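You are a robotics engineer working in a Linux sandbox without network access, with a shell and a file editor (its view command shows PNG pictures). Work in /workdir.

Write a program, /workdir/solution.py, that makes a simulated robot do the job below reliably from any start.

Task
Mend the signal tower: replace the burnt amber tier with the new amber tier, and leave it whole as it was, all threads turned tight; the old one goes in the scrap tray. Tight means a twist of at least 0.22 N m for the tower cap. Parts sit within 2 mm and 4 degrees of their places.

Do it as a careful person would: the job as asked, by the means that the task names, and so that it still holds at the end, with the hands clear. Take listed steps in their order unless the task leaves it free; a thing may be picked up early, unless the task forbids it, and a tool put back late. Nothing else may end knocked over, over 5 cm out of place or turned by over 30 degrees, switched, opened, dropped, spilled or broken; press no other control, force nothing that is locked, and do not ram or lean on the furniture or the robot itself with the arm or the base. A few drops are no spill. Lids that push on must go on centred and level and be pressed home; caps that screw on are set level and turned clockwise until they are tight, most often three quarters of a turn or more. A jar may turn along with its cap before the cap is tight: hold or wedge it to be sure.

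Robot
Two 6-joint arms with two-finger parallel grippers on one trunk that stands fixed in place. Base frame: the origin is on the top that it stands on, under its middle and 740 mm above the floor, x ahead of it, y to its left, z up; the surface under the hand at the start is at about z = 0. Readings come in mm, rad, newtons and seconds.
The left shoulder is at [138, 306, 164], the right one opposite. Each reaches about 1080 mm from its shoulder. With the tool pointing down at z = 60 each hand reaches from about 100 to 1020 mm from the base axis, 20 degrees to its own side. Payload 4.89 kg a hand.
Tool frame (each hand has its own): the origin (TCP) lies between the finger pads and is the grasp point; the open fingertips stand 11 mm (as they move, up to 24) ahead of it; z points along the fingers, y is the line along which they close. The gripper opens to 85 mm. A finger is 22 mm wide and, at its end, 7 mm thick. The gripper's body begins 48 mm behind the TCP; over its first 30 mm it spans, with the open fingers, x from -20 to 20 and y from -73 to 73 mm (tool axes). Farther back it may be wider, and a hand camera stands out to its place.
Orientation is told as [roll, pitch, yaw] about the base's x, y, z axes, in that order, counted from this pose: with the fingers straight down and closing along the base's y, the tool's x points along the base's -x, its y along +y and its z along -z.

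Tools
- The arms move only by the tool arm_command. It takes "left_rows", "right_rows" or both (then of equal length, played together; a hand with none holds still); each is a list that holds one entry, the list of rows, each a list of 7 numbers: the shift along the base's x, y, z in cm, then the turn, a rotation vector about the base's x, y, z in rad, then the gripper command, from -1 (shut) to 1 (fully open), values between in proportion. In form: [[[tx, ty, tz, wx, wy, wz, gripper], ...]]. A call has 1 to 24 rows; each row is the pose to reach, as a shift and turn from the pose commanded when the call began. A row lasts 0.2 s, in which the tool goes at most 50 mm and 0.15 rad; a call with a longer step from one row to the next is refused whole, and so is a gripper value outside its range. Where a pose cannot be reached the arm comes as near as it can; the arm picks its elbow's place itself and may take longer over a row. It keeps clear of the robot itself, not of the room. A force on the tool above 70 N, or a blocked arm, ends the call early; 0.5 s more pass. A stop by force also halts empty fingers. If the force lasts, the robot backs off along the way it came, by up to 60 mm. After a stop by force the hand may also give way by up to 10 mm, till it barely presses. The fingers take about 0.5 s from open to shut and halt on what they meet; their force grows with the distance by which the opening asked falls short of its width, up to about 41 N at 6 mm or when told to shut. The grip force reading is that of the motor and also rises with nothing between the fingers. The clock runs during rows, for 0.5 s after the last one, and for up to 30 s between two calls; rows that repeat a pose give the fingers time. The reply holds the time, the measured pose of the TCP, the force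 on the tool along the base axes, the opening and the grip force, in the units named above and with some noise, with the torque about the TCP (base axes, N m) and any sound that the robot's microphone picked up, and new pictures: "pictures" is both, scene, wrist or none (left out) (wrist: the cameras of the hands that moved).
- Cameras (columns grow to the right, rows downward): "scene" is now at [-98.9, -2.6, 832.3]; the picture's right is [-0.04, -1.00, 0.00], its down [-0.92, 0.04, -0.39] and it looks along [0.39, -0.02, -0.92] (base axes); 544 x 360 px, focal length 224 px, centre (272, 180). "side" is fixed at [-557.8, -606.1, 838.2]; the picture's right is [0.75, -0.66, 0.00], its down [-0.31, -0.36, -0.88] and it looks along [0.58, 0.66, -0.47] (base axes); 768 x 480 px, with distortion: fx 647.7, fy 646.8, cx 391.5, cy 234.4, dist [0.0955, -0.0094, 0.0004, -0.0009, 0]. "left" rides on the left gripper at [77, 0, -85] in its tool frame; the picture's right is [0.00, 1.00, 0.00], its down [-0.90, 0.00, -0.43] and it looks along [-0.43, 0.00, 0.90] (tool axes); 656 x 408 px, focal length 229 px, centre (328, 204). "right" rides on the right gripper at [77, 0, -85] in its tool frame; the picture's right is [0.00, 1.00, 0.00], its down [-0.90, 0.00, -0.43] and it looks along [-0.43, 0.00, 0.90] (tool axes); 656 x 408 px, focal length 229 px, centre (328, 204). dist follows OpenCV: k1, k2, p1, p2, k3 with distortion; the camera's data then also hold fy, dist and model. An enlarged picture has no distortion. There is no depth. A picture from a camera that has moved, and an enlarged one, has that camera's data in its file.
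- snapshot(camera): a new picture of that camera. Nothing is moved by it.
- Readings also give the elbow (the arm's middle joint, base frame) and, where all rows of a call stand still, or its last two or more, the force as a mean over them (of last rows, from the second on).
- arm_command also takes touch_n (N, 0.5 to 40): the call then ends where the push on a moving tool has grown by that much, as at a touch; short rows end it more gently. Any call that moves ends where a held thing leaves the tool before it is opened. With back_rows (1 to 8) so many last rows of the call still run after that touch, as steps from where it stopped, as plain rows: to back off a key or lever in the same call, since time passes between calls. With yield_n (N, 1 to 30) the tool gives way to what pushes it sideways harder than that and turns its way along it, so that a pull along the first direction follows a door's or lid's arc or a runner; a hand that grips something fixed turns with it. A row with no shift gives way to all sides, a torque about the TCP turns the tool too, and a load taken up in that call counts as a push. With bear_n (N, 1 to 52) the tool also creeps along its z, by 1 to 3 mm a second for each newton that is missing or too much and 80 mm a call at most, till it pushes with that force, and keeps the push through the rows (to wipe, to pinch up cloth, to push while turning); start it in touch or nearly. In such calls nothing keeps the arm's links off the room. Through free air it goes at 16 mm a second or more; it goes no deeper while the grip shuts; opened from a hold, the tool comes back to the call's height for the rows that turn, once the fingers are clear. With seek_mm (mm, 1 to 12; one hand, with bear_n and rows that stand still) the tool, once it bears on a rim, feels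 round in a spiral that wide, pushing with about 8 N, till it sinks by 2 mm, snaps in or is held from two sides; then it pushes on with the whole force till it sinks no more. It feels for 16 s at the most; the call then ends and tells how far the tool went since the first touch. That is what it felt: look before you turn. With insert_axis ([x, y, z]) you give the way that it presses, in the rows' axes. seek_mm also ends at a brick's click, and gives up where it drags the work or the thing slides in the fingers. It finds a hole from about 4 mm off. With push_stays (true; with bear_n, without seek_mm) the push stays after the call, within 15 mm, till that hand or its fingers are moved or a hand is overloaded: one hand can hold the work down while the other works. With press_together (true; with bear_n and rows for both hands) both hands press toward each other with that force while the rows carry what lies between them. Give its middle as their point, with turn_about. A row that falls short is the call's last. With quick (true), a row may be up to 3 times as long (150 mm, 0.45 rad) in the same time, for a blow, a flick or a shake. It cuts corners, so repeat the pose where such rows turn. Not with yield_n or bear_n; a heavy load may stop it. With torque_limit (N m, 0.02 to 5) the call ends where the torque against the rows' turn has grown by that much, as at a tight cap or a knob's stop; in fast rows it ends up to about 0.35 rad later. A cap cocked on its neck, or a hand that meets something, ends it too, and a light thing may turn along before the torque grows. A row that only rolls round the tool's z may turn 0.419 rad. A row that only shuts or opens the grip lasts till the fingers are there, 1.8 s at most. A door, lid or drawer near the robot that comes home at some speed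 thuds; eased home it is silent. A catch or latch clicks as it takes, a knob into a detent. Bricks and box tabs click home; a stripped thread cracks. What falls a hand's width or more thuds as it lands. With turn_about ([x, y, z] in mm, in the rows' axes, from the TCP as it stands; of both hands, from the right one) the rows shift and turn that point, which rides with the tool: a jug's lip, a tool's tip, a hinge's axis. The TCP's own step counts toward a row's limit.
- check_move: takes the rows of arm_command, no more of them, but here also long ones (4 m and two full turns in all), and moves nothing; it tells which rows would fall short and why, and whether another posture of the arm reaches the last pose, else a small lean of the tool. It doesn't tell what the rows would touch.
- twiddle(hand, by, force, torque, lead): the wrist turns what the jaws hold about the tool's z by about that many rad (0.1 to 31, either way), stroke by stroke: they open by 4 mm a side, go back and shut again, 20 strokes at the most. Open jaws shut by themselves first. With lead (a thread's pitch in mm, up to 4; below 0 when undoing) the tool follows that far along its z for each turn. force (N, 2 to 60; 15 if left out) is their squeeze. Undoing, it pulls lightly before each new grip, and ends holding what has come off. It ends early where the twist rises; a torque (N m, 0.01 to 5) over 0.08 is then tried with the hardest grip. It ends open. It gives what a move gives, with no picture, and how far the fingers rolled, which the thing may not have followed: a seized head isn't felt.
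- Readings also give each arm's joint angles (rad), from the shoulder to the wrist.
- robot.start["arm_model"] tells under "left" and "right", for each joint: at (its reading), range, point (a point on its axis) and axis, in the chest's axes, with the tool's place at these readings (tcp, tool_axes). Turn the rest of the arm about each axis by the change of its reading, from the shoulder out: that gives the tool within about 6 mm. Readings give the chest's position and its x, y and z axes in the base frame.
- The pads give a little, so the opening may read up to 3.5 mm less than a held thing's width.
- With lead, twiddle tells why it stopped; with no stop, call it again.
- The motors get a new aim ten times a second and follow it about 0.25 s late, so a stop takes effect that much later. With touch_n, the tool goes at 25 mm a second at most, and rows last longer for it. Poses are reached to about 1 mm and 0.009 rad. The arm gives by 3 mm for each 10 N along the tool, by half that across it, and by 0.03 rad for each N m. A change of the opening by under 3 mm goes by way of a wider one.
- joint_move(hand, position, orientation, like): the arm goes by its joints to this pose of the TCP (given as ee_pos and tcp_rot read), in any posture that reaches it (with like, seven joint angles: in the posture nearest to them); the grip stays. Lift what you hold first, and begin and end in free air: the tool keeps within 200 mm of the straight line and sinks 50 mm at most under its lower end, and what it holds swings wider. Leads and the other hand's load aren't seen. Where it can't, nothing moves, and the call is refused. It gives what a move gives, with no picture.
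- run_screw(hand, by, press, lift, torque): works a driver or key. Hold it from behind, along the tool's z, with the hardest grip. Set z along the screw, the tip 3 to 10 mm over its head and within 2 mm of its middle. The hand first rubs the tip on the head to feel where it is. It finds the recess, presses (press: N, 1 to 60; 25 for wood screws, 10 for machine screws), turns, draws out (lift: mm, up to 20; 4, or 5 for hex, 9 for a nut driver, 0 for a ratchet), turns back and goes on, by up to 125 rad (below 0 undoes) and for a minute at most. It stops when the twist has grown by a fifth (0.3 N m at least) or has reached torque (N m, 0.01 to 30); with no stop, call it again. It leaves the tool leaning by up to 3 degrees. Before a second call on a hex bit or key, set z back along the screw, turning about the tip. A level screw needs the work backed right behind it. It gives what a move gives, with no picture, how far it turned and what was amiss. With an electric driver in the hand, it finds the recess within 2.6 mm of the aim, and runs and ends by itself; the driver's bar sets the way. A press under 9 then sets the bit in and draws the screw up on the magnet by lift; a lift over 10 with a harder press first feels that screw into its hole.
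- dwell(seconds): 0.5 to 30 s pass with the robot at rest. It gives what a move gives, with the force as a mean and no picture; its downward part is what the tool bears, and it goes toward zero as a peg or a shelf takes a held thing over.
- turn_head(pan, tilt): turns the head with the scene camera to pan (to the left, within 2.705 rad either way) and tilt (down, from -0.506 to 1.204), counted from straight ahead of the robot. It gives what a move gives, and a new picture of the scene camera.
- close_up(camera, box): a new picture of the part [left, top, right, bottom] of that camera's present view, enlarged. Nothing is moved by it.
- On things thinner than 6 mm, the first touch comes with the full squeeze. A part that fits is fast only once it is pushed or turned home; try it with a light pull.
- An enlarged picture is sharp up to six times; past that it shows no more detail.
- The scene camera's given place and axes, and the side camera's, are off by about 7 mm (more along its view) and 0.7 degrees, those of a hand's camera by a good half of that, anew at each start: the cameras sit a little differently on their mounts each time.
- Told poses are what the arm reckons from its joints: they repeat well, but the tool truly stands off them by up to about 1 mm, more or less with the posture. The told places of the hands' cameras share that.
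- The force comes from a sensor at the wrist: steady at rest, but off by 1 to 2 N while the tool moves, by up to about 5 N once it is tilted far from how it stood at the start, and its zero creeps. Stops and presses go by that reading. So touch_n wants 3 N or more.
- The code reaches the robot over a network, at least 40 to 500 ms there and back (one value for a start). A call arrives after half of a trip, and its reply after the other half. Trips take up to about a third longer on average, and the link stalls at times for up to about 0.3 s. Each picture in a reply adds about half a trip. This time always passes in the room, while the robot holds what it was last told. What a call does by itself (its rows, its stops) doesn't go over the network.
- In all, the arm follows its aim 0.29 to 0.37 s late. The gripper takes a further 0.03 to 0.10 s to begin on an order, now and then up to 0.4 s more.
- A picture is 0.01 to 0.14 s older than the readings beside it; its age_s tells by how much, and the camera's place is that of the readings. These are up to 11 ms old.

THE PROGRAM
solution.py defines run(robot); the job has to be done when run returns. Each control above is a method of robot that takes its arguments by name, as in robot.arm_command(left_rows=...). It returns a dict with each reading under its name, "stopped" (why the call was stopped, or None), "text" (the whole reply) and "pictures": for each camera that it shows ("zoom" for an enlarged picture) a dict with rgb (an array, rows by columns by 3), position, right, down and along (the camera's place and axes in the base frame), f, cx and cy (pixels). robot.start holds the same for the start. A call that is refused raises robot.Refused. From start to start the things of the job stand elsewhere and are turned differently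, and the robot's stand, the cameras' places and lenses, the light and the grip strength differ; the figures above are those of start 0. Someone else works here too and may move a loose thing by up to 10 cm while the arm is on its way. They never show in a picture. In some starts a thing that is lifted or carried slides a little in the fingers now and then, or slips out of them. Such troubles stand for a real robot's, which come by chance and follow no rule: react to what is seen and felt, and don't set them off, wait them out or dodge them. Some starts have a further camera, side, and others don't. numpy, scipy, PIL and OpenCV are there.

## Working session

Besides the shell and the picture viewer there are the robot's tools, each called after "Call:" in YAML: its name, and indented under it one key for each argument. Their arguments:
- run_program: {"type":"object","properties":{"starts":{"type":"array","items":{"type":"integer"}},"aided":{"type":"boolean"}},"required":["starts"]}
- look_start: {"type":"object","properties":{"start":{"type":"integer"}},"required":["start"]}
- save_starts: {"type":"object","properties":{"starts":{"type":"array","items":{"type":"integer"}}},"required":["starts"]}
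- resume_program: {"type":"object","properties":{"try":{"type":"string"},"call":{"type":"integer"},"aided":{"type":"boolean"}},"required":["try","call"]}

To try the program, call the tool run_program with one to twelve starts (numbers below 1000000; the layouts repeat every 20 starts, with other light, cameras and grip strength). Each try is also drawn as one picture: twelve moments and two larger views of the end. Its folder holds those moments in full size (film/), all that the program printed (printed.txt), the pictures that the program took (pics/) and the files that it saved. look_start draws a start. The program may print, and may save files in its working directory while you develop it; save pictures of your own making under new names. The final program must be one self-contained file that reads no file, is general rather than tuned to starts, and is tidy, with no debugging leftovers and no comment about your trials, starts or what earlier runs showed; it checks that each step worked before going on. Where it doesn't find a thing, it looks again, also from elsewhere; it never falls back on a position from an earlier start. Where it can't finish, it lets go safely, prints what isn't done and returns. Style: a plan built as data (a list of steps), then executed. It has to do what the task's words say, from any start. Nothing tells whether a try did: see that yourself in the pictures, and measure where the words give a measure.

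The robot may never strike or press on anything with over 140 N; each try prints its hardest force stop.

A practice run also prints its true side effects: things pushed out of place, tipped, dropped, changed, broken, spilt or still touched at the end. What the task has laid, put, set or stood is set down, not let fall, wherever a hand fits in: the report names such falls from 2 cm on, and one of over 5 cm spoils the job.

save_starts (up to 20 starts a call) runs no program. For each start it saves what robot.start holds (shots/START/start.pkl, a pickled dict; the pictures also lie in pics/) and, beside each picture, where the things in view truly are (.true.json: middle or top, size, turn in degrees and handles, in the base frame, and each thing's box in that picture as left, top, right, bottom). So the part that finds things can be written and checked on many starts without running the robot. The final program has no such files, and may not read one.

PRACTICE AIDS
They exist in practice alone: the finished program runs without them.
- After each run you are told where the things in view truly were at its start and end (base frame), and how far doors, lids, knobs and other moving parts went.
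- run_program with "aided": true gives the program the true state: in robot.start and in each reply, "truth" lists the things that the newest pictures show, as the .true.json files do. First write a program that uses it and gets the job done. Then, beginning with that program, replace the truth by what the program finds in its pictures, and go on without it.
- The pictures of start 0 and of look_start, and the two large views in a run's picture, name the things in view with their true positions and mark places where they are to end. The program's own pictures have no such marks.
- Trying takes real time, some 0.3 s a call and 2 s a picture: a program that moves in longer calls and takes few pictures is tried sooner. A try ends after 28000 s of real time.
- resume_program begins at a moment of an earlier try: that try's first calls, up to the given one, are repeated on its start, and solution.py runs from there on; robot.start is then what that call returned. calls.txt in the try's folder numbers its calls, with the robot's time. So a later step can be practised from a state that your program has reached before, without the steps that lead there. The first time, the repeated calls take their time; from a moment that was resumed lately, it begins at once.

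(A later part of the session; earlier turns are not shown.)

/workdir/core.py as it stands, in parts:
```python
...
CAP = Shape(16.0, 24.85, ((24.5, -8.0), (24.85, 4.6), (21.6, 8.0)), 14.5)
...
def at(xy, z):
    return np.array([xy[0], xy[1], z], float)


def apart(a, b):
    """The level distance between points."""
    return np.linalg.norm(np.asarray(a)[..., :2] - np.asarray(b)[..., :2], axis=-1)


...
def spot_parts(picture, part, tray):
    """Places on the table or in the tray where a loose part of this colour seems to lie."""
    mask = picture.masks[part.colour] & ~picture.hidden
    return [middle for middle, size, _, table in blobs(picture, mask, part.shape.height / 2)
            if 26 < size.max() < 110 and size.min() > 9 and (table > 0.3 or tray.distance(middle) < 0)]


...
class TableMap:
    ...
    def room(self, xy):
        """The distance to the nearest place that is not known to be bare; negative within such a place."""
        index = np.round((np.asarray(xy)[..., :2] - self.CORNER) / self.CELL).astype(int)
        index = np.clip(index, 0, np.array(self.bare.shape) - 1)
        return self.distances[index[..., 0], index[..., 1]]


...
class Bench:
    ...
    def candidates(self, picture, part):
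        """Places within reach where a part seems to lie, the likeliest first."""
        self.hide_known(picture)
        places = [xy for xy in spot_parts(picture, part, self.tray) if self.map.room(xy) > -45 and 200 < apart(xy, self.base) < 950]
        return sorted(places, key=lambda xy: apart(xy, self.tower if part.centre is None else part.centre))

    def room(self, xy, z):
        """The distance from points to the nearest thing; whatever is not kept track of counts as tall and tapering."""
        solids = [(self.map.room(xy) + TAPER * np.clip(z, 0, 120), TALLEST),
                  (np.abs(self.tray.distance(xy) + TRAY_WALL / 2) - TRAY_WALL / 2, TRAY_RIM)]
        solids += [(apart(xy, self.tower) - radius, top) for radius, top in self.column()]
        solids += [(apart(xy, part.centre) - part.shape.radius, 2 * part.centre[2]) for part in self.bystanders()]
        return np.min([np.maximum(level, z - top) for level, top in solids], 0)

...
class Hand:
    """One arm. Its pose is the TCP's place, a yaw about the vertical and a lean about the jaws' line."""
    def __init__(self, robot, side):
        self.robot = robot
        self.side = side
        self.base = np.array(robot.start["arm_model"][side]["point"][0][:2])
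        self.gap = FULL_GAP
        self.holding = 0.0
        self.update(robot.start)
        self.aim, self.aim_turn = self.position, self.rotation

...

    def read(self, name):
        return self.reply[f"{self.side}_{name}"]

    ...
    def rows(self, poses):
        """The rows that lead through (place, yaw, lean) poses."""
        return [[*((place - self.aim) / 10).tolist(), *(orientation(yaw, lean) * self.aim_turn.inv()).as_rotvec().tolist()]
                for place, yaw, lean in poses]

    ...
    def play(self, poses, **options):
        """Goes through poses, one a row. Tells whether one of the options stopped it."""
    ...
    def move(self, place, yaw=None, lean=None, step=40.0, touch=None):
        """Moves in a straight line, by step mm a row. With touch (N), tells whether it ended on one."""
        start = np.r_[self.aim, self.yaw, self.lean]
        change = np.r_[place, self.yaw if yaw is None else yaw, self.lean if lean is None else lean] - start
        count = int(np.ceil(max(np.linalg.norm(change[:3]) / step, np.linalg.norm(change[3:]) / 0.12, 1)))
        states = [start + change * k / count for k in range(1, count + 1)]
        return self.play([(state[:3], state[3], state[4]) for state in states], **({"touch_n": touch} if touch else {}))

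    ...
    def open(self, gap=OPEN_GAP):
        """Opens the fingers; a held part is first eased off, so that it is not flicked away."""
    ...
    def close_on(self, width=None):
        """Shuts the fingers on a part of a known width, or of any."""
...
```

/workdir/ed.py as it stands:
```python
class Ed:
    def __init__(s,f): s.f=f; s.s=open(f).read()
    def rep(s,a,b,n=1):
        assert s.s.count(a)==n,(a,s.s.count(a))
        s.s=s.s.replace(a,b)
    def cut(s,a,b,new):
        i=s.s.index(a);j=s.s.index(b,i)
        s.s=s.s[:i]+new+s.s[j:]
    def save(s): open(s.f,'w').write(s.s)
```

Call:
resume_program:
  try: "026_start16"
  call: 282
  aided: true

```text
start 16: the program ran to its end; ended at 749 s after 120 calls; force stops 0; side effects: none; picture: runs/027_start16/film.png
truly, at the start (base frame, mm): green tier middle [325.0, 50.0, 55.0], turned -90.0 degrees; new amber tier middle [261.0, 139.0, 21.0], turned -138.0 degrees; red tier middle [325.0, 50.0, 127.0], turned -90.0 degrees; tower cap middle [325.0, 50.0, 156.0], turned -90.0 degrees; burnt amber tier middle [325.0, 50.0, 91.0], turned -90.0 degrees; scrap tray top [330.0, -200.0, 4.0], turned -90.0 degrees; leaflet middle [545.0, 253.0, 133.0], turned -84.0 degrees; scrap tray middle [330.0, -200.0, 18.0], turned -90.0 degrees
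truly, at the end (base frame, mm): green tier middle [325.0, 50.0, 55.0], turned -90.0 degrees; new amber tier middle [325.0, 49.0, 91.0], turned -120.0 degrees; red tier middle [325.0, 49.0, 127.0], turned -90.0 degrees; tower cap middle [325.0, 50.0, 156.0], turned 117.0 degrees; burnt amber tier middle [330.0, -200.0, 25.0], turned -90.0 degrees; scrap tray top [330.0, -200.0, 4.0], turned -90.0 degrees; scrap tray middle [330.0, -200.0, 18.0], turned -90.0 degrees; leaflet middle [545.0, 253.0, 133.0], turned -84.0 degrees
before (121.0, 156.0) [0.07, 0.07, -0.01] [0.5, -0.6, -0.4]
closed [-0.38, -0.53, 0.25] [-1.1, -0.1, 2.1] 44.4
0.97 1.000 0.88 []  []
0.94 0.967 1.0 [0.86, 0.35, -0.02, 0.19] (121.0, 156.0) []
0.91 0.923 0.96 []  []
0.88 0.890 0.87 []  []
0.85 0.853 0.81 [0.58, 0.68, 0.24, 0.43] (121.0, 156.0) []
0.82 0.806 0.63 []  []
0.79 0.789 0.78 []  []
0.76 0.759 0.46 [0.49, -0.15, -0.32, -0.36] (120.0, 156.0) []
0.73 0.728 0.43 []  []
0.70 0.704 0.6 []  []
0.67 0.670 0.59 [-0.13, -0.2, -0.2, 0.39] (120.0, 156.0) []
0.64 0.640 0.68 []  []
0.61 0.610 0.44 []  []
0.58 0.582 0.56 [0.38, 0.26, -0.11, 0.37] (120.0, 156.0) []
0.55 0.548 0.57 []  []
0.52 0.520 0.41 []  []
0.49 0.494 0.83 [0.03, 0.61, -0.09, 0.61] (120.0, 156.0) []
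0.46 0.468 0.64 []  []
0.43 0.440 0.79 []  []
0.40 0.403 0.89 [0.67, 0.06, -0.1, 0.57] (119.0, 156.0) []
0.37 0.370 0.63 []  []
0.34 0.344 0.86 []  []
0.31 0.314 0.94 [0.66, 0.2, 0.04, 0.27] (119.0, 156.0) []
0.28 0.276 0.92 []  []
0.25 0.251 0.66 []  []
0.22 0.220 0.87 [0.46, 0.67, 0.44, -0.19] (118.0, 156.0) []
0.19 0.180 0.51 []  []
0.16 0.160 0.68 []  []
0.13 0.127 0.64 [0.09, -0.16, 0.14, 0.27] (118.0, 156.0) []
0.10 0.091 0.47 []  []
0.07 0.065 0.46 []  []
0.04 0.035 0.17 [-0.07, 0.27, 0.26, -0.32] (118.0, 156.0) []
0.01 0.004 0.39 []  []
-0.02 -0.026 0.14 []  []
-0.05 -0.044 0.68 [0.24, -0.03, 0.43, -0.02] (118.0, 156.0) []
-0.08 -0.070 0.6 []  []
-0.11 -0.098 0.97 []  []
-0.14 -0.126 1.17 [0.57, 0.48, 0.55, 0.29] (118.0, 156.0) []
-0.17 -0.162 1.06 []  []
-0.20 -0.195 0.97 []  []
-0.23 -0.234 0.7 [0.39, 0.25, 0.27, 0.12] (117.0, 156.0) []
-0.26 -0.265 0.83 []  []
-0.29 -0.290 0.6 []  []
after (117.0, 156.0)
```

```bash
cd /workdir && cat > exp2.py <<'EOF'

def run(robot):
    hand = Hand(robot, "right")
    hand.gap = 72.0
    def cap():
        for t in robot.close_up(camera="right", box=[228,150,428,300])["truth"]:
            if t["name"] == "tower cap": return t["yaw"]
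    place = np.array([324.4, 49.8, 170.5])
    hand.move(place, -0.3, 0.0)
    print("before", cap(), hand.read("torque"), hand.read("force"))
    hand.close_on(2 * CAP.radius)
    for yaws in (np.arange(-0.26, 1.3, 0.04), np.arange(1.24, -0.1, -0.04)):
        ts = []
        for k, yaw in enumerate(yaws):
            hand.play([(place, yaw, 0.0)])
            ts.append(hand.read("torque")[2])
            if k % 3 == 2:
                print("%.0f" % np.degrees(yaw), cap(), ts[-3:], "%.2f" % np.mean(ts[-3:]))
    hand.open()
    hand.move(at(place, 220))
EOF
cat core.py exp2.py > solution.py
```

```text
(no output)
```

Call:
resume_program:
  try: "026_start16"
  call: 282
  aided: true

```text
start 16: the program crashed; ended at 718 s after 103 calls; force stops 0; side effects: none; picture: runs/028_start16/film.png
truly, at the start (base frame, mm): green tier middle [325.0, 50.0, 55.0], turned -90.0 degrees; new amber tier middle [261.0, 139.0, 21.0], turned -138.0 degrees; red tier middle [325.0, 50.0, 127.0], turned -90.0 degrees; tower cap middle [325.0, 50.0, 156.0], turned -90.0 degrees; burnt amber tier middle [325.0, 50.0, 91.0], turned -90.0 degrees; scrap tray top [330.0, -200.0, 4.0], turned -90.0 degrees; leaflet middle [545.0, 253.0, 133.0], turned -84.0 degrees; scrap tray middle [330.0, -200.0, 18.0], turned -90.0 degrees
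truly, at the end (base frame, mm): green tier middle [325.0, 50.0, 55.0], turned -90.0 degrees; new amber tier middle [325.0, 49.0, 91.0], turned -120.0 degrees; red tier middle [325.0, 49.0, 127.0], turned -90.0 degrees; tower cap middle [325.0, 50.0, 156.0], turned 123.0 degrees; burnt amber tier middle [330.0, -200.0, 25.0], turned -90.0 degrees; scrap tray top [330.0, -200.0, 4.0], turned -90.0 degrees; scrap tray middle [330.0, -200.0, 18.0], turned -90.0 degrees; leaflet middle [545.0, 253.0, 133.0], turned -84.0 degrees
before 121.0 [-0.09, 0.02, 0.0] [0.1, 0.5, 0.1]
-10 122.0 [-0.76, -0.75, -0.57] -0.69
-3 122.0 [-0.5, -0.49, -0.35] -0.45
3 123.0 [-0.45, -0.81, -0.86] -0.71
10 130.0 [-0.87, -0.56, -0.78] -0.74
17 137.0 [-0.08, -0.32, -0.6] -0.33
24 144.0 [-0.47, -0.48, 0.04] -0.30
31 151.0 [-0.4, -0.35, -0.27] -0.34
38 158.0 [-0.05, 0.17, -0.24] -0.04
45 165.0 [-0.25, -0.22, -0.18] -0.22
52 172.0 [-0.19, -0.1, -0.15] -0.15
58 179.0 [-0.12, -0.07, -0.1] -0.10
65 -174.0 [-0.08, 0.02, -0.01] -0.02
72 -167.0 [-0.05, -0.05, -0.05] -0.05
66 -173.0 [-0.02, -0.03, 0.03] -0.01
60 -179.0 [0.05, -0.01, 0.05] 0.03
53 174.0 [0.09, 0.12, 0.12] 0.11
46 167.0 [0.12, 0.08, 0.13] 0.11
39 160.0 [0.17, 0.22, 0.07] 0.15
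32 154.0 [0.24, 0.28, 0.31] 0.28
25 147.0 [0.22, 0.13, 0.12] 0.16
18 141.0 [0.41, 0.43, 0.44] 0.43
11 135.0 [0.25, 0.3, 0.51] 0.35
5 129.0 [0.44, 0.55, 0.77] 0.59
-2 123.0 [0.78, 0.77, 0.85] 0.80
Traceback (most recent call last):
  File "solution.py", line 1405, in run
    hand.move(at(place, 220))
    ~~~~~~~~~^^^^^^^^^^^^^^^^
  File "solution.py", line 726, in move
    return self.play([(state[:3], state[3], state[4]) for state in states], **({"touch_n": touch} if touch else {}))
           ~~~~~~~~~^^^^^^^^^^^^^^^^^^^^^^^^^^^^^^^^^^^^^^^^^^^^^^^^^^^^^^^^^^^^^^^^^^^^^^^^^^^^^^^^^^^^^^^^^^^^^^^^
  File "solution.py", line 708, in play
    raise Trouble(stopped or "the arm could not reach its aim")
<run_path>.Trouble: the arm could not reach its aim
```

```bash
cd /workdir && python - <<'EOF'
s=open('exp2.py').read()
s=s.replace('''                print("%.0f" % np.degrees(yaw), cap(), ts[-3:], "%.2f" % np.mean(ts[-3:]))
    hand.open()
    hand.move(at(place, 220))
''','''                cap()
                if yaw < 0.3: print("%.3f" % yaw, hand.position, hand.read("tcp_rot"), hand.aim.round(1), hand.aim_turn.as_euler("xyz").round(3), hand.read("torque"))
    hand.open()
    print("open", hand.position, hand.read("tcp_rot"), hand.aim.round(1), hand.aim_turn.as_euler("xyz").round(3), hand.reply["stopped"])
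    try:
        hand.move(at(place, 220))
    except Trouble as t:
        print(t)
    print("up", hand.position, hand.read("tcp_rot"), hand.reply["text"][-400:])
''')
open('exp2.py','w').write(s)
EOF
cat core.py exp2.py > solution.py
```

```text
(no output)
```

Call:
resume_program:
  try: "026_start16"
  call: 282
  aided: true

```text
start 16: the program ran to its end; ended at 718 s after 103 calls; force stops 0; side effects: none; picture: runs/029_start16/film.png
truly, at the start (base frame, mm): green tier middle [325.0, 50.0, 55.0], turned -90.0 degrees; new amber tier middle [261.0, 139.0, 21.0], turned -138.0 degrees; red tier middle [325.0, 50.0, 127.0], turned -90.0 degrees; tower cap middle [325.0, 50.0, 156.0], turned -90.0 degrees; burnt amber tier middle [325.0, 50.0, 91.0], turned -90.0 degrees; scrap tray top [330.0, -200.0, 4.0], turned -90.0 degrees; leaflet middle [545.0, 253.0, 133.0], turned -84.0 degrees; scrap tray middle [330.0, -200.0, 18.0], turned -90.0 degrees
truly, at the end (base frame, mm): green tier middle [325.0, 50.0, 55.0], turned -90.0 degrees; new amber tier middle [325.0, 49.0, 91.0], turned -120.0 degrees; red tier middle [325.0, 49.0, 127.0], turned -90.0 degrees; tower cap middle [325.0, 50.0, 156.0], turned 123.0 degrees; burnt amber tier middle [330.0, -200.0, 25.0], turned -90.0 degrees; scrap tray top [330.0, -200.0, 4.0], turned -90.0 degrees; leaflet middle [545.0, 253.0, 133.0], turned -84.0 degrees; scrap tray middle [330.0, -200.0, 18.0], turned -90.0 degrees
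before 121.0 [-0.07, -0.04, -0.01] [-0.2, 0.4, 0.1]
-0.180 [324.6  49.9 170.3] [0.004, -0.003, -0.183] [324.5  49.8 170.4] [ 0.001 -0.001 -0.181] [0.11, -0.09, -0.64]
-0.060 [324.4  50.  170.6] [0.002, 0.0, -0.059] [324.4  49.9 170.5] [ 0.001  0.    -0.06 ] [-0.3, 0.15, -0.38]
0.060 [324.7  50.  170.7] [0.002, -0.003, 0.046] [324.5  49.9 170.6] [ 0.001 -0.001  0.056] [0.86, 0.03, -0.71]
0.180 [324.9  50.1 170.5] [0.003, -0.002, 0.18] [324.5  49.9 170.5] [ 0.001 -0.001  0.18 ] [0.15, 0.17, -0.2]
0.200 [323.6  49.9 170.3] [0.002, 0.005, 0.208] [324.2  49.8 170.4] [0.001 0.002 0.202] [-0.45, 0.08, 0.39]
0.080 [323.3  50.  170.3] [0.002, 0.002, 0.086] [324.1  49.9 170.4] [0.001 0.001 0.082] [-0.56, 0.32, 0.66]
-0.040 [323.5  50.2 170.4] [-0.002, 0.011, -0.033] [324.1  49.9 170.5] [-0.001  0.003 -0.038] [-0.24, 0.21, 0.92]
open [324.1  50.2 170.3] [-0.002, 0.0, -0.075] [324.3  49.9 170.5] [-0.001  0.001 -0.079] None
the arm could not reach its aim
up [326.9  46.7 220.8] [-0.011, -0.009, -0.101] ce: [0.0, 0.1, -0.2]
right_torque: [-0.02, -0.01, -0.01]
right_finger_gap: 72.3
right_finger_force: 0.1
right_joint angles: [0.806, 0.117, 0.0, 1.773, 1.888, 1.585, 0.906]
right_elbow: [89.0, -379.2, 586.0]
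right joints allow a turn about the tool's z of: [2.094, -3.84]
chest position: [-0.0, -0.0, 164.0]
chest axes: [[1.0, 0.0, 0.0], [0.0, 1.0, 0.0], [0.0, 0.0, 1.0]]
head pan, tilt: [0.051, 1.15]
```

```bash
cd /workdir && python - <<'EOF'
from ed import Ed
e=Ed('core.py')
n=e.s.count('self.aim, self.aim_turn = self.position, self.rotation')
print(n)
e.rep('self.aim, self.aim_turn = self.position, self.rotation','self.accept_pose()',n)
e.rep('''    def read(self, name):
''','''    def accept_pose(self):
        """Takes the measured pose as the commanded one, from which the next rows count."""
        self.aim, self.aim_turn = self.position, self.rotation

    def read(self, name):
''')
e.rep('''                break
        hand.open()
        return np.mean(twists)''','''                break
        hand.open()
        hand.accept_pose()
        return np.mean(twists)''')
e.rep('''        places = [xy for xy in spot_parts(picture, part, self.tray) if self.map.room(xy) > -45 and 200 < apart(xy, self.base) < 950]
''','''        places = [xy for xy in spot_parts(picture, part, self.tray)
                  if self.map.room(xy) > -45 and 200 < apart(xy, self.base) < 950]
''')
e.save()
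EOF
awk 'length>130{print FILENAME": "FNR": "length}' core.py; awk 'length>120' core.py | wc -l; grep -n "#" core.py; python - <<'EOF'
import ast,re
s=open('/workdir/core.py').read(); t=ast.parse(s)
names=[n.name for n in ast.walk(t) if isinstance(n,(ast.FunctionDef,ast.ClassDef))]
names+=[x.id for n in t.body if isinstance(n,ast.Assign) for tg in n.targets for x in ast.walk(tg) if isinstance(x,ast.Name)]
print('used once:',[n for n in names if len(re.findall(r'\b'+n+r'\b',s))<2])
for f in ast.walk(t):
    if isinstance(f,ast.FunctionDef):
        st={x.id for x in ast.walk(f) if isinstance(x,ast.Name) and isinstance(x.ctx,ast.Store)}|{a.arg for a in f.args.args}
        ld={x.id for x in ast.walk(f) if isinstance(x,ast.Name) and isinstance(x.ctx,ast.Load)}
        if st-ld-{'_','self'}: print(f.name,st-ld-{'_','self'})
EOF
```

```text
4
22
32:# The tower and the tray.
45:# The hand.
162:# ---------------------------------------------------------------- pictures
268:# ---------------------------------------------------------------- fitting parts to pictures
402:# The ways a loose part may rest: the axes to start from, how far they may turn, and a handicap.
423:# ---------------------------------------------------------------- finding things in wide pictures
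481:# ---------------------------------------------------------------- room on the table
516:# The fingertips, the knuckles, the gripper's body, the wrist and the camera, from the TCP of a hand pointing down.
646:# ---------------------------------------------------------------- the hand
714:            # The reading is noisy, so the record of the commanded pose follows it only in part.
773:# ---------------------------------------------------------------- the job
788:        # The held part, with its middle and axis in the hand's frame.
790:        # The poses tried since a part was last taken up or set down.
793:    # ---- looking
899:                # A cap on its edge looks much the same from both faces, so there the way it was put down counts.
956:    # ---- choosing poses
1022:    # ---- moving
1095:        # An early touch is put down to the part having slid. If it was an obstacle, the next place will show that.
1105:    # ---- taking parts
1184:    # ---- delivering parts
1253:        # The thread is started about the cap's own axis, before the grip is changed.
1307:    # ---- steps of the plan
1369:            # Scrap that has fallen into the tray and cannot be taken up again stays where it is.
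used once: ['run']
lay_aside {'part'}
```

```bash
cd /workdir && cp core.py core_v6.py && cp core.py solution.py && python -c "import solution" && grep -n -i -E "truth|open\(\"|pickle|debug" solution.py; md5sum solution.py
```

```text
06658c074145b8f910b1210e3d4ccb1c  solution.py
```

Call:
run_program:
  starts: [110,111,112,113,114,115,116,117,118,119,220,221]

```text
start 110: the program ran to its end; ended at 503 s after 152 calls; force stops 0; side effects: none; picture: runs/030_start110/film.png
truly, at the start (base frame, mm): green tier middle [275.0, 50.0, 55.0], turned -90.0 degrees; new amber tier middle [189.0, 103.0, 21.0], turned -60.0 degrees; red tier middle [275.0, 50.0, 127.0], turned -90.0 degrees; tower cap middle [275.0, 50.0, 156.0], turned -90.0 degrees; burnt amber tier middle [275.0, 50.0, 91.0], turned -90.0 degrees; scrap tray top [280.0, -200.0, 4.0], turned -90.0 degrees; leaflet middle [486.0, 315.0, 133.0], turned -105.0 degrees
truly, at the end (base frame, mm): green tier middle [275.0, 50.0, 55.0], turned -90.0 degrees; new amber tier middle [275.0, 51.0, 91.0], turned -60.0 degrees; red tier middle [275.0, 50.0, 127.0], turned -90.0 degrees; tower cap middle [275.0, 50.0, 156.0], turned 86.0 degrees; burnt amber tier middle [280.0, -200.0, 25.0], turned -90.0 degrees; scrap tray top [280.0, -200.0, 4.0], turned -90.0 degrees; scrap tray middle [280.0, -200.0, 18.0], turned -90.0 degrees
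The cap bears a twist of 0.56 N m.
The tower is mended and the burnt tier is in the scrap tray.

start 111: the program ran to its end; ended at 469 s after 150 calls; force stops 0; side effects: none; picture: runs/030_start111/film.png
truly, at the start (base frame, mm): green tier middle [325.0, 0.0, 55.0], turned -90.0 degrees; new amber tier middle [407.0, 255.0, 21.0], turned -147.0 degrees; red tier middle [325.0, 0.0, 127.0], turned -90.0 degrees; tower cap middle [325.0, 0.0, 156.0], turned -90.0 degrees; burnt amber tier middle [325.0, 0.0, 91.0], turned -90.0 degrees; scrap tray top [330.0, -250.0, 4.0], turned -90.0 degrees; leaflet middle [616.0, 253.0, 133.0], turned -96.0 degrees; scrap tray middle [330.0, -250.0, 18.0], turned -90.0 degrees
truly, at the end (base frame, mm): green tier middle [325.0, 0.0, 55.0], turned -90.0 degrees; new amber tier middle [325.0, 0.0, 91.0], turned -148.0 degrees; red tier middle [325.0, 0.0, 127.0], turned -90.0 degrees; tower cap middle [325.0, 0.0, 156.0], turned 80.0 degrees; burnt amber tier middle [330.0, -250.0, 25.0], turned -90.0 degrees; scrap tray top [330.0, -250.0, 4.0], turned -90.0 degrees; scrap tray middle [330.0, -250.0, 18.0], turned -90.0 degrees
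The cap bears a twist of 0.35 N m.
The tower is mended and the burnt tier is in the scrap tray.

start 112: the program ran to its end; ended at 443 s after 159 calls; force stops 0; side effects: none; picture: runs/030_start112/film.png
truly, at the start (base frame, mm): green tier middle [275.0, 0.0, 55.0], turned -90.0 degrees; new amber tier middle [352.0, -116.0, 21.0], turned -105.0 degrees; red tier middle [275.0, 0.0, 127.0], turned -90.0 degrees; tower cap middle [275.0, 0.0, 156.0], turned -90.0 degrees; burnt amber tier middle [275.0, 0.0, 91.0], turned -90.0 degrees; scrap tray top [280.0, -250.0, 4.0], turned -90.0 degrees; leaflet middle [557.0, 189.0, 133.0], turned -77.0 degrees
truly, at the end (base frame, mm): green tier middle [275.0, 1.0, 55.0], turned -90.0 degrees; new amber tier middle [275.0, 0.0, 91.0], turned -150.0 degrees; red tier middle [275.0, 0.0, 127.0], turned -90.0 degrees; tower cap middle [275.0, 0.0, 156.0], turned 90.0 degrees; burnt amber tier middle [280.0, -249.0, 25.0], turned -90.0 degrees; scrap tray top [280.0, -250.0, 4.0], turned -90.0 degrees; scrap tray middle [280.0, -250.0, 18.0], turned -90.0 degrees
The cap bears a twist of 0.53 N m.
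The tower is mended and the burnt tier is in the scrap tray.

start 113: the program ran to its end; ended at 480 s after 153 calls; force stops 0; side effects: none; picture: runs/030_start113/film.png
truly, at the start (base frame, mm): green tier middle [325.0, 0.0, 55.0], turned -90.0 degrees; new amber tier middle [430.0, -2.0, 21.0], turned 86.0 degrees; red tier middle [325.0, 0.0, 127.0], turned -90.0 degrees; tower cap middle [325.0, 0.0, 156.0], turned -90.0 degrees; burnt amber tier middle [325.0, 0.0, 91.0], turned -90.0 degrees; scrap tray top [330.0, -250.0, 4.0], turned -90.0 degrees; leaflet middle [598.0, 267.0, 133.0], turned -85.0 degrees
truly, at the end (base frame, mm): green tier middle [325.0, 0.0, 55.0], turned -90.0 degrees; new amber tier middle [325.0, 0.0, 91.0], turned 41.0 degrees; red tier middle [325.0, 0.0, 127.0], turned -90.0 degrees; tower cap middle [325.0, 0.0, 156.0], turned 82.0 degrees; burnt amber tier middle [330.0, -249.0, 25.0], turned -90.0 degrees; scrap tray top [330.0, -250.0, 4.0], turned -90.0 degrees; scrap tray middle [330.0, -250.0, 18.0], turned -90.0 degrees
The cap bears a twist of 0.45 N m.
The tower is mended and the burnt tier is in the scrap tray.

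start 114: the program ran to its end; ended at 511 s after 175 calls; force stops 0; side effects: none; picture: runs/030_start114/film.png
truly, at the start (base frame, mm): green tier middle [325.0, -50.0, 55.0], turned -90.0 degrees; new amber tier middle [209.0, -6.0, 21.0], turned 15.0 degrees; red tier middle [325.0, -50.0, 127.0], turned -90.0 degrees; tower cap middle [325.0, -50.0, 156.0], turned -90.0 degrees; burnt amber tier middle [325.0, -50.0, 91.0], turned -90.0 degrees; scrap tray top [330.0, -300.0, 4.0], turned -90.0 degrees; leaflet middle [571.0, 139.0, 133.0], turned -97.0 degrees; scrap tray middle [330.0, -300.0, 18.0], turned -90.0 degrees
truly, at the end (base frame, mm): green tier middle [325.0, -50.0, 55.0], turned -90.0 degrees; new amber tier middle [325.0, -50.0, 91.0], turned 70.0 degrees; red tier middle [325.0, -50.0, 127.0], turned -90.0 degrees; tower cap middle [325.0, -50.0, 156.0], turned 81.0 degrees; burnt amber tier middle [330.0, -299.0, 25.0], turned -91.0 degrees; scrap tray top [330.0, -300.0, 4.0], turned -90.0 degrees; scrap tray middle [330.0, -300.0, 18.0], turned -90.0 degrees
Trouble with the new tier: the part slipped out of the fingers.
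The cap bears a twist of 0.37 N m.
The tower is mended and the burnt tier is in the scrap tray.

start 115: the program ran to its end; ended at 460 s after 151 calls; force stops 0; side effects: none; picture: runs/030_start115/film.png
truly, at the start (base frame, mm): green tier middle [325.0, 100.0, 55.0], turned -90.0 degrees; new amber tier middle [270.0, 175.0, 21.0], turned -128.0 degrees; red tier middle [325.0, 100.0, 127.0], turned -90.0 degrees; tower cap middle [325.0, 100.0, 156.0], turned -90.0 degrees; burnt amber tier middle [325.0, 100.0, 91.0], turned -90.0 degrees; scrap tray top [330.0, -150.0, 4.0], turned -90.0 degrees; leaflet middle [549.0, 353.0, 133.0], turned -88.0 degrees; scrap tray middle [330.0, -150.0, 18.0], turned -90.0 degrees
truly, at the end (base frame, mm): green tier middle [325.0, 100.0, 55.0], turned -90.0 degrees; new amber tier middle [325.0, 100.0, 91.0], turned -98.0 degrees; red tier middle [325.0, 100.0, 127.0], turned -90.0 degrees; tower cap middle [325.0, 100.0, 156.0], turned 82.0 degrees; burnt amber tier middle [329.0, -149.0, 25.0], turned -90.0 degrees; scrap tray top [330.0, -150.0, 4.0], turned -90.0 degrees; scrap tray middle [330.0, -150.0, 18.0], turned -90.0 degrees
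The cap bears a twist of 0.46 N m.
The tower is mended and the burnt tier is in the scrap tray.

start 116: the program ran to its end; ended at 472 s after 164 calls; force stops 0; side effects: none; picture: runs/030_start116/film.png
truly, at the start (base frame, mm): green tier middle [325.0, 50.0, 55.0], turned -90.0 degrees; new amber tier middle [261.0, 139.0, 21.0], turned -138.0 degrees; red tier middle [325.0, 50.0, 127.0], turned -90.0 degrees; tower cap middle [325.0, 50.0, 156.0], turned -90.0 degrees; burnt amber tier middle [325.0, 50.0, 91.0], turned -90.0 degrees; scrap tray top [330.0, -200.0, 4.0], turned -90.0 degrees; leaflet middle [545.0, 253.0, 133.0], turned -84.0 degrees; scrap tray middle [330.0, -200.0, 18.0], turned -90.0 degrees
truly, at the end (base frame, mm): green tier middle [325.0, 50.0, 55.0], turned -90.0 degrees; new amber tier middle [325.0, 50.0, 91.0], turned -135.0 degrees; red tier middle [325.0, 50.0, 127.0], turned -90.0 degrees; tower cap middle [325.0, 50.0, 156.0], turned 83.0 degrees; burnt amber tier middle [330.0, -200.0, 25.0], turned -90.0 degrees; scrap tray top [330.0, -200.0, 4.0], turned -90.0 degrees; scrap tray middle [330.0, -200.0, 18.0], turned -90.0 degrees
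The cap bears a twist of 0.70 N m.
The tower is mended and the burnt tier is in the scrap tray.

start 117: the program ran to its end; ended at 489 s after 158 calls; force stops 0; side effects: none; picture: runs/030_start117/film.png
truly, at the start (base frame, mm): green tier middle [275.0, 0.0, 55.0], turned -90.0 degrees; new amber tier middle [341.0, 215.0, 21.0], turned -53.0 degrees; red tier middle [275.0, 0.0, 127.0], turned -90.0 degrees; tower cap middle [275.0, 0.0, 156.0], turned -90.0 degrees; burnt amber tier middle [275.0, 0.0, 91.0], turned -90.0 degrees; scrap tray top [280.0, -250.0, 4.0], turned -90.0 degrees; leaflet middle [565.0, 248.0, 133.0], turned -103.0 degrees; scrap tray middle [280.0, -250.0, 18.0], turned -90.0 degrees
truly, at the end (base frame, mm): green tier middle [275.0, 0.0, 55.0], turned -90.0 degrees; new amber tier middle [275.0, 0.0, 91.0], turned -55.0 degrees; red tier middle [275.0, 0.0, 127.0], turned -90.0 degrees; tower cap middle [275.0, 0.0, 156.0], turned 84.0 degrees; burnt amber tier middle [280.0, -249.0, 25.0], turned -90.0 degrees; scrap tray top [280.0, -250.0, 4.0], turned -90.0 degrees; scrap tray middle [280.0, -250.0, 18.0], turned -90.0 degrees
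The cap bears a twist of 0.56 N m.
The tower is mended and the burnt tier is in the scrap tray.

start 118: the program ran to its end; ended at 439 s after 155 calls; force stops 0; side effects: none; picture: runs/030_start118/film.png
truly, at the start (base frame, mm): green tier middle [275.0, 100.0, 55.0], turned -90.0 degrees; new amber tier middle [136.0, 112.0, 21.0], turned -150.0 degrees; red tier middle [275.0, 100.0, 127.0], turned -90.0 degrees; tower cap middle [275.0, 100.0, 156.0], turned -90.0 degrees; burnt amber tier middle [275.0, 100.0, 91.0], turned -90.0 degrees; scrap tray top [280.0, -150.0, 4.0], turned -90.0 degrees; leaflet middle [483.0, 352.0, 133.0], turned -93.0 degrees; scrap tray middle [280.0, -150.0, 18.0], turned -90.0 degrees
truly, at the end (base frame, mm): green tier middle [275.0, 100.0, 55.0], turned -90.0 degrees; new amber tier middle [275.0, 100.0, 91.0], turned -150.0 degrees; red tier middle [275.0, 100.0, 127.0], turned -90.0 degrees; tower cap middle [275.0, 100.0, 156.0], turned 77.0 degrees; burnt amber tier middle [279.0, -150.0, 25.0], turned -90.0 degrees; scrap tray top [280.0, -150.0, 4.0], turned -90.0 degrees; scrap tray middle [280.0, -150.0, 18.0], turned -90.0 degrees
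The cap bears a twist of 0.34 N m.
The tower is mended and the burnt tier is in the scrap tray.

start 119: the program ran to its end; ended at 467 s after 161 calls; force stops 0; side effects: none; picture: runs/030_start119/film.png
truly, at the start (base frame, mm): green tier middle [275.0, 0.0, 55.0], turned -90.0 degrees; new amber tier middle [178.0, 239.0, 21.0], turned -64.0 degrees; red tier middle [275.0, 0.0, 127.0], turned -90.0 degrees; tower cap middle [275.0, 0.0, 156.0], turned -90.0 degrees; burnt amber tier middle [275.0, 0.0, 91.0], turned -90.0 degrees; scrap tray top [280.0, -250.0, 4.0], turned -90.0 degrees; leaflet middle [557.0, 193.0, 133.0], turned -78.0 degrees
truly, at the end (base frame, mm): green tier middle [275.0, 0.0, 55.0], turned -90.0 degrees; new amber tier middle [275.0, 0.0, 91.0], turned -62.0 degrees; red tier middle [275.0, 0.0, 127.0], turned -90.0 degrees; tower cap middle [275.0, 0.0, 156.0], turned 86.0 degrees; burnt amber tier middle [280.0, -249.0, 25.0], turned -90.0 degrees; scrap tray top [280.0, -250.0, 4.0], turned -90.0 degrees; scrap tray middle [280.0, -250.0, 18.0], turned -90.0 degrees
The cap bears a twist of 0.71 N m.
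The tower is mended and the burnt tier is in the scrap tray.

start 220: the program ran to its end; ended at 479 s after 162 calls; force stops 0; side effects: none; picture: runs/030_start220/film.png
truly, at the start (base frame, mm): green tier middle [275.0, 150.0, 55.0], turned -90.0 degrees; new amber tier middle [205.0, 266.0, 21.0], turned -96.0 degrees; red tier middle [275.0, 150.0, 127.0], turned -90.0 degrees; tower cap middle [275.0, 150.0, 156.0], turned -90.0 degrees; burnt amber tier middle [275.0, 150.0, 91.0], turned -90.0 degrees; scrap tray top [280.0, -100.0, 4.0], turned -90.0 degrees; parts bin middle [600.0, 740.0, 63.0], turned -92.0 degrees; scrap tray middle [280.0, -100.0, 18.0], turned -90.0 degrees; leaflet middle [451.0, 282.0, 133.0], turned -98.0 degrees
truly, at the end (base frame, mm): green tier middle [275.0, 150.0, 55.0], turned -90.0 degrees; new amber tier middle [275.0, 150.0, 91.0], turned -96.0 degrees; red tier middle [275.0, 150.0, 127.0], turned -90.0 degrees; tower cap middle [275.0, 150.0, 156.0], turned 151.0 degrees; burnt amber tier middle [281.0, -99.0, 25.0], turned -90.0 degrees; scrap tray top [280.0, -100.0, 4.0], turned -90.0 degrees; scrap tray middle [280.0, -100.0, 18.0], turned -90.0 degrees
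The cap bears a twist of 0.68 N m.
The tower is mended and the burnt tier is in the scrap tray.

start 221: the program ran to its end; ended at 493 s after 190 calls; force stops 0; side effects: none; picture: runs/030_start221/film.png
truly, at the start (base frame, mm): green tier middle [275.0, 0.0, 55.0], turned -90.0 degrees; new amber tier middle [248.0, 193.0, 21.0], turned 41.0 degrees; red tier middle [275.0, 0.0, 127.0], turned -90.0 degrees; tower cap middle [275.0, 0.0, 156.0], turned -90.0 degrees; burnt amber tier middle [275.0, 0.0, 91.0], turned -90.0 degrees; scrap tray top [280.0, -250.0, 4.0], turned -90.0 degrees; leaflet middle [531.0, 243.0, 133.0], turned -71.0 degrees; scrap tray middle [280.0, -250.0, 18.0], turned -90.0 degrees
truly, at the end (base frame, mm): green tier middle [275.0, 0.0, 55.0], turned -90.0 degrees; new amber tier middle [275.0, 0.0, 91.0], turned 40.0 degrees; red tier middle [275.0, 0.0, 127.0], turned -90.0 degrees; tower cap middle [275.0, 0.0, 156.0], turned 80.0 degrees; burnt amber tier middle [281.0, -249.0, 25.0], turned -90.0 degrees; scrap tray top [280.0, -250.0, 4.0], turned -90.0 degrees; scrap tray middle [280.0, -250.0, 18.0], turned -90.0 degrees
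Trouble with the burnt tier: the part slipped out of the fingers.
Trouble with the new tier: the new tier has shifted too far in the fingers.
The cap bears a twist of 0.33 N m.
The tower is mended and the burnt tier is in the scrap tray.
```

View /workdir/runs/030_start220/film.png

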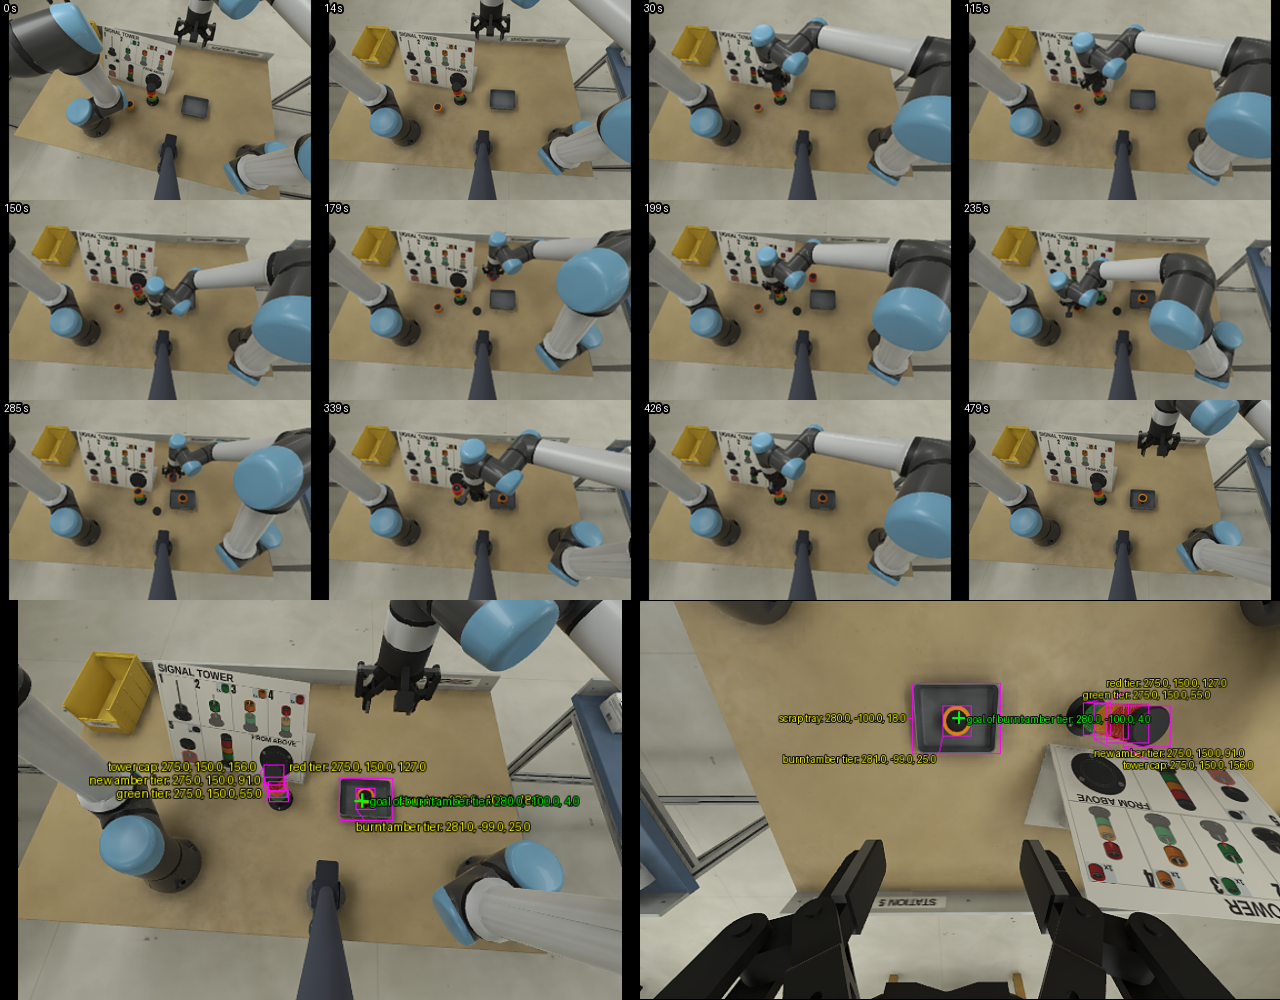

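View /workdir/runs/030_start221/film.png

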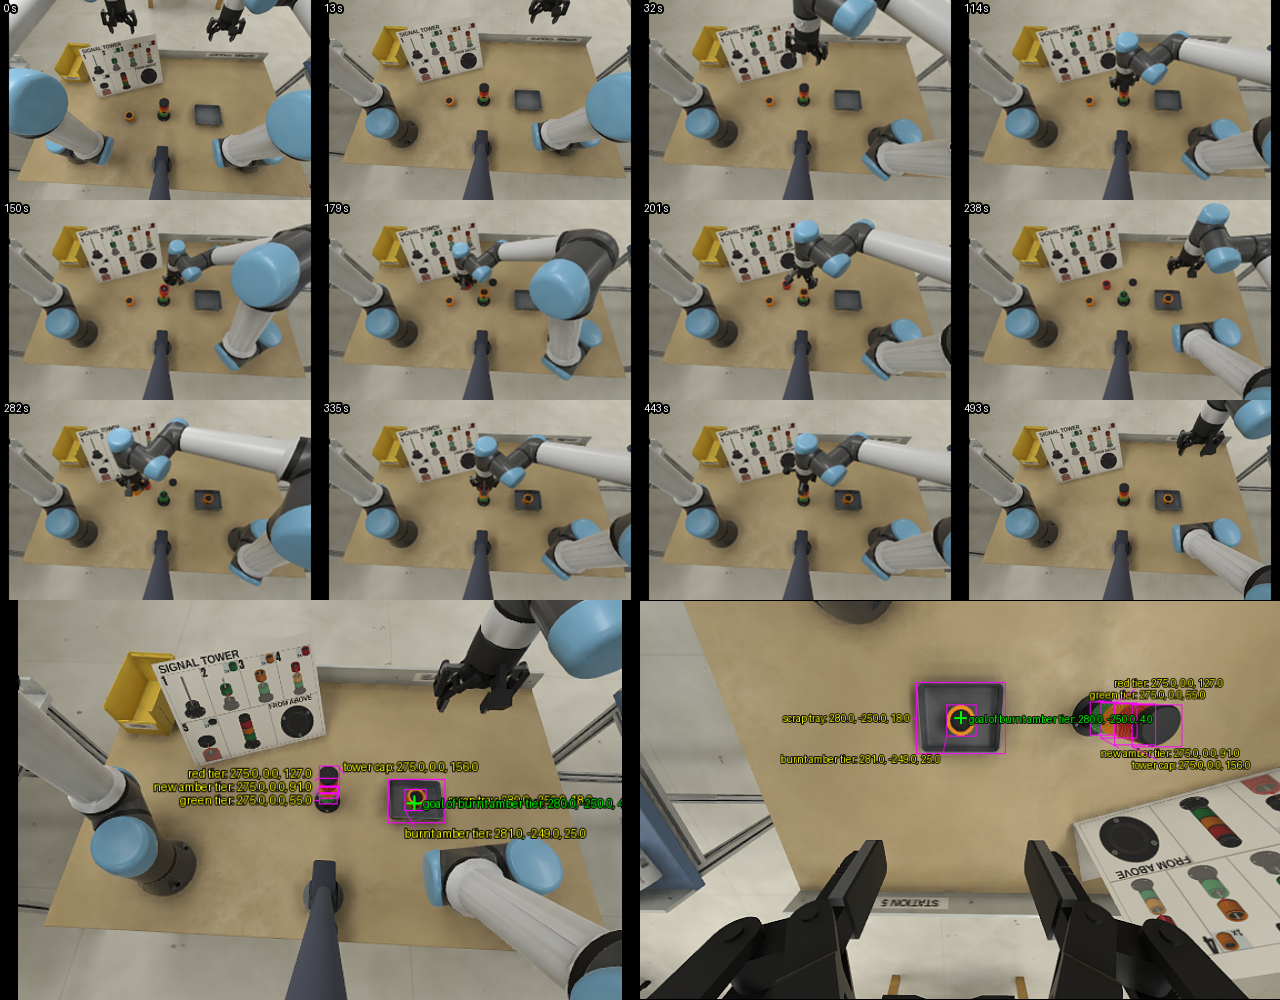

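```bash
cd /workdir && for s in 220 112 118; do tail -2 runs/030_start$s/calls.txt; grep twiddle runs/030_start$s/calls.txt; done
```

```text
161 477.1 s snapshot
162 479.0 s arm_command
24 115.5 s twiddle
25 133.5 s twiddle
142 426.2 s twiddle
143 451.0 s twiddle
158 441.2 s snapshot
159 443.0 s arm_command
24 116.5 s twiddle
25 134.7 s twiddle
140 394.0 s twiddle
141 419.2 s twiddle
154 437.1 s snapshot
155 438.8 s arm_command
24 115.9 s twiddle
25 134.1 s twiddle
133 386.2 s twiddle
134 411.5 s twiddle
```

```bash
cd /workdir && cat > exp2.py <<'EOF'

def run(robot):
    hand = Hand(robot, "right")
    hand.gap = 72.0
    def cap():
        for t in robot.close_up(camera="right", box=[228,150,428,300])["truth"]:
            if t["name"] == "tower cap": return t["yaw"]
    place = np.array([*TOWER, 170.5])
    hand.move(at(place, 380), 0.0, 0.0)
    hand.move(at(place, 220), -0.3, 0.0)
    hand.move(place, -0.3, 0.0, step=10)
    print("before", cap(), hand.read("torque"), hand.read("force"))
    hand.close_on(2 * CAP.radius)
    for yaws in (np.arange(-0.26, 1.4, 0.04), np.arange(1.34, 0.0, -0.04)):
        ts = []
        for k, yaw in enumerate(yaws):
            hand.play([(place, yaw, 0.0)])
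            ts.append(hand.read("torque")[2])
            if k % 3 == 2:
                print("%.0f" % np.degrees(yaw), cap(), "%.2f" % np.mean(ts[-3:]))
    hand.open()
    hand.accept_pose()
    hand.move(at(place, 220))
EOF
(cat core.py exp2.py; echo "TOWER = (275.0, 150.0)") > solution.py
```

```text
(no output)
```

Call:
resume_program:
  try: "030_start220"
  call: 162
  aided: true

```text
start 220: the program crashed; ended at 588 s after 109 calls; force stops 0; side effects: none; picture: runs/031_start220/film.png
truly, at the start (base frame, mm): green tier middle [275.0, 150.0, 55.0], turned -90.0 degrees; new amber tier middle [205.0, 266.0, 21.0], turned -96.0 degrees; red tier middle [275.0, 150.0, 127.0], turned -90.0 degrees; tower cap middle [275.0, 150.0, 156.0], turned -90.0 degrees; burnt amber tier middle [275.0, 150.0, 91.0], turned -90.0 degrees; scrap tray top [280.0, -100.0, 4.0], turned -90.0 degrees; parts bin middle [600.0, 740.0, 63.0], turned -92.0 degrees; scrap tray middle [280.0, -100.0, 18.0], turned -90.0 degrees; leaflet middle [451.0, 282.0, 133.0], turned -98.0 degrees
truly, at the end (base frame, mm): green tier middle [275.0, 150.0, 55.0], turned -90.0 degrees; new amber tier middle [275.0, 150.0, 91.0], turned -96.0 degrees; red tier middle [275.0, 150.0, 127.0], turned -90.0 degrees; tower cap middle [275.0, 150.0, 156.0], turned 152.0 degrees; burnt amber tier middle [281.0, -99.0, 25.0], turned -90.0 degrees; scrap tray top [280.0, -100.0, 4.0], turned -90.0 degrees; leaflet middle [451.0, 282.0, 133.0], turned -98.0 degrees; scrap tray middle [280.0, -100.0, 18.0], turned -90.0 degrees
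before 151.0 [0.02, -0.1, 0.02] [-0.6, -0.4, 0.7]
-10 152.0 -0.61
-3 152.0 -0.39
3 152.0 -0.24
10 158.0 -0.54
17 165.0 -0.37
24 171.0 -0.21
31 178.0 -0.11
38 -175.0 -0.16
45 -168.0 -0.16
52 -161.0 -0.07
58 -154.0 -0.02
65 -147.0 -0.00
72 -140.0 -0.00
79 -133.0 0.01
72 -139.0 0.04
65 -146.0 0.05
58 -153.0 0.05
52 -160.0 0.05
45 -167.0 0.12
38 -174.0 0.16
31 180.0 0.24
24 173.0 0.33
17 166.0 0.29
10 160.0 0.40
3 154.0 0.53
Traceback (most recent call last):
  File "solution.py", line 1414, in run
    hand.move(at(place, 220))
    ~~~~~~~~~^^^^^^^^^^^^^^^^
  File "solution.py", line 731, in move
    return self.play([(state[:3], state[3], state[4]) for state in states], **({"touch_n": touch} if touch else {}))
           ~~~~~~~~~^^^^^^^^^^^^^^^^^^^^^^^^^^^^^^^^^^^^^^^^^^^^^^^^^^^^^^^^^^^^^^^^^^^^^^^^^^^^^^^^^^^^^^^^^^^^^^^^
  File "solution.py", line 713, in play
    raise Trouble(stopped or "the arm could not reach its aim")
<run_path>.Trouble: the arm could not reach its aim
```

```bash
cd /workdir && cat > exp2.py <<'EOF'

def run(robot):
    hand = Hand(robot, "right")
    hand.gap = 72.0
    place = np.array([*TOWER, 170.5])
    hand.move(at(place, 380), 0.0, 0.0)
    hand.move(at(place, 220), -0.3, 0.0)
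    hand.move(place, -0.3, 0.0, step=10)
    sent = hand.aim.copy()
    order = hand.order
    def spy(rows):
        sent[:] += 10 * np.array(rows[-1][:3])
        return order(rows)
    hand.order = spy
    def show(tag):
        print(tag, "pos", hand.position, "sum of rows", sent.round(1), "rot", hand.read("tcp_rot"), "F", hand.read("force"))
    hand.close_on(2 * CAP.radius)
    show("closed")
    for yaws in (np.arange(-0.26, 1.4, 0.04), np.arange(1.34, 0.0, -0.04)):
        for k, yaw in enumerate(yaws):
            hand.play([(place, yaw, 0.0)])
            if k % 8 == 4:
                show("%.2f" % yaw)
    hand.open()
    show("open")
    hand.accept_pose()
    for z in (172, 176, 220):
        try:
            hand.move(at(place, z))
        except Trouble as t:
            print(t)
        show(z)
EOF
(cat core.py exp2.py; echo "TOWER = (275.0, 150.0)") > solution.py
```

```text
(no output)
```

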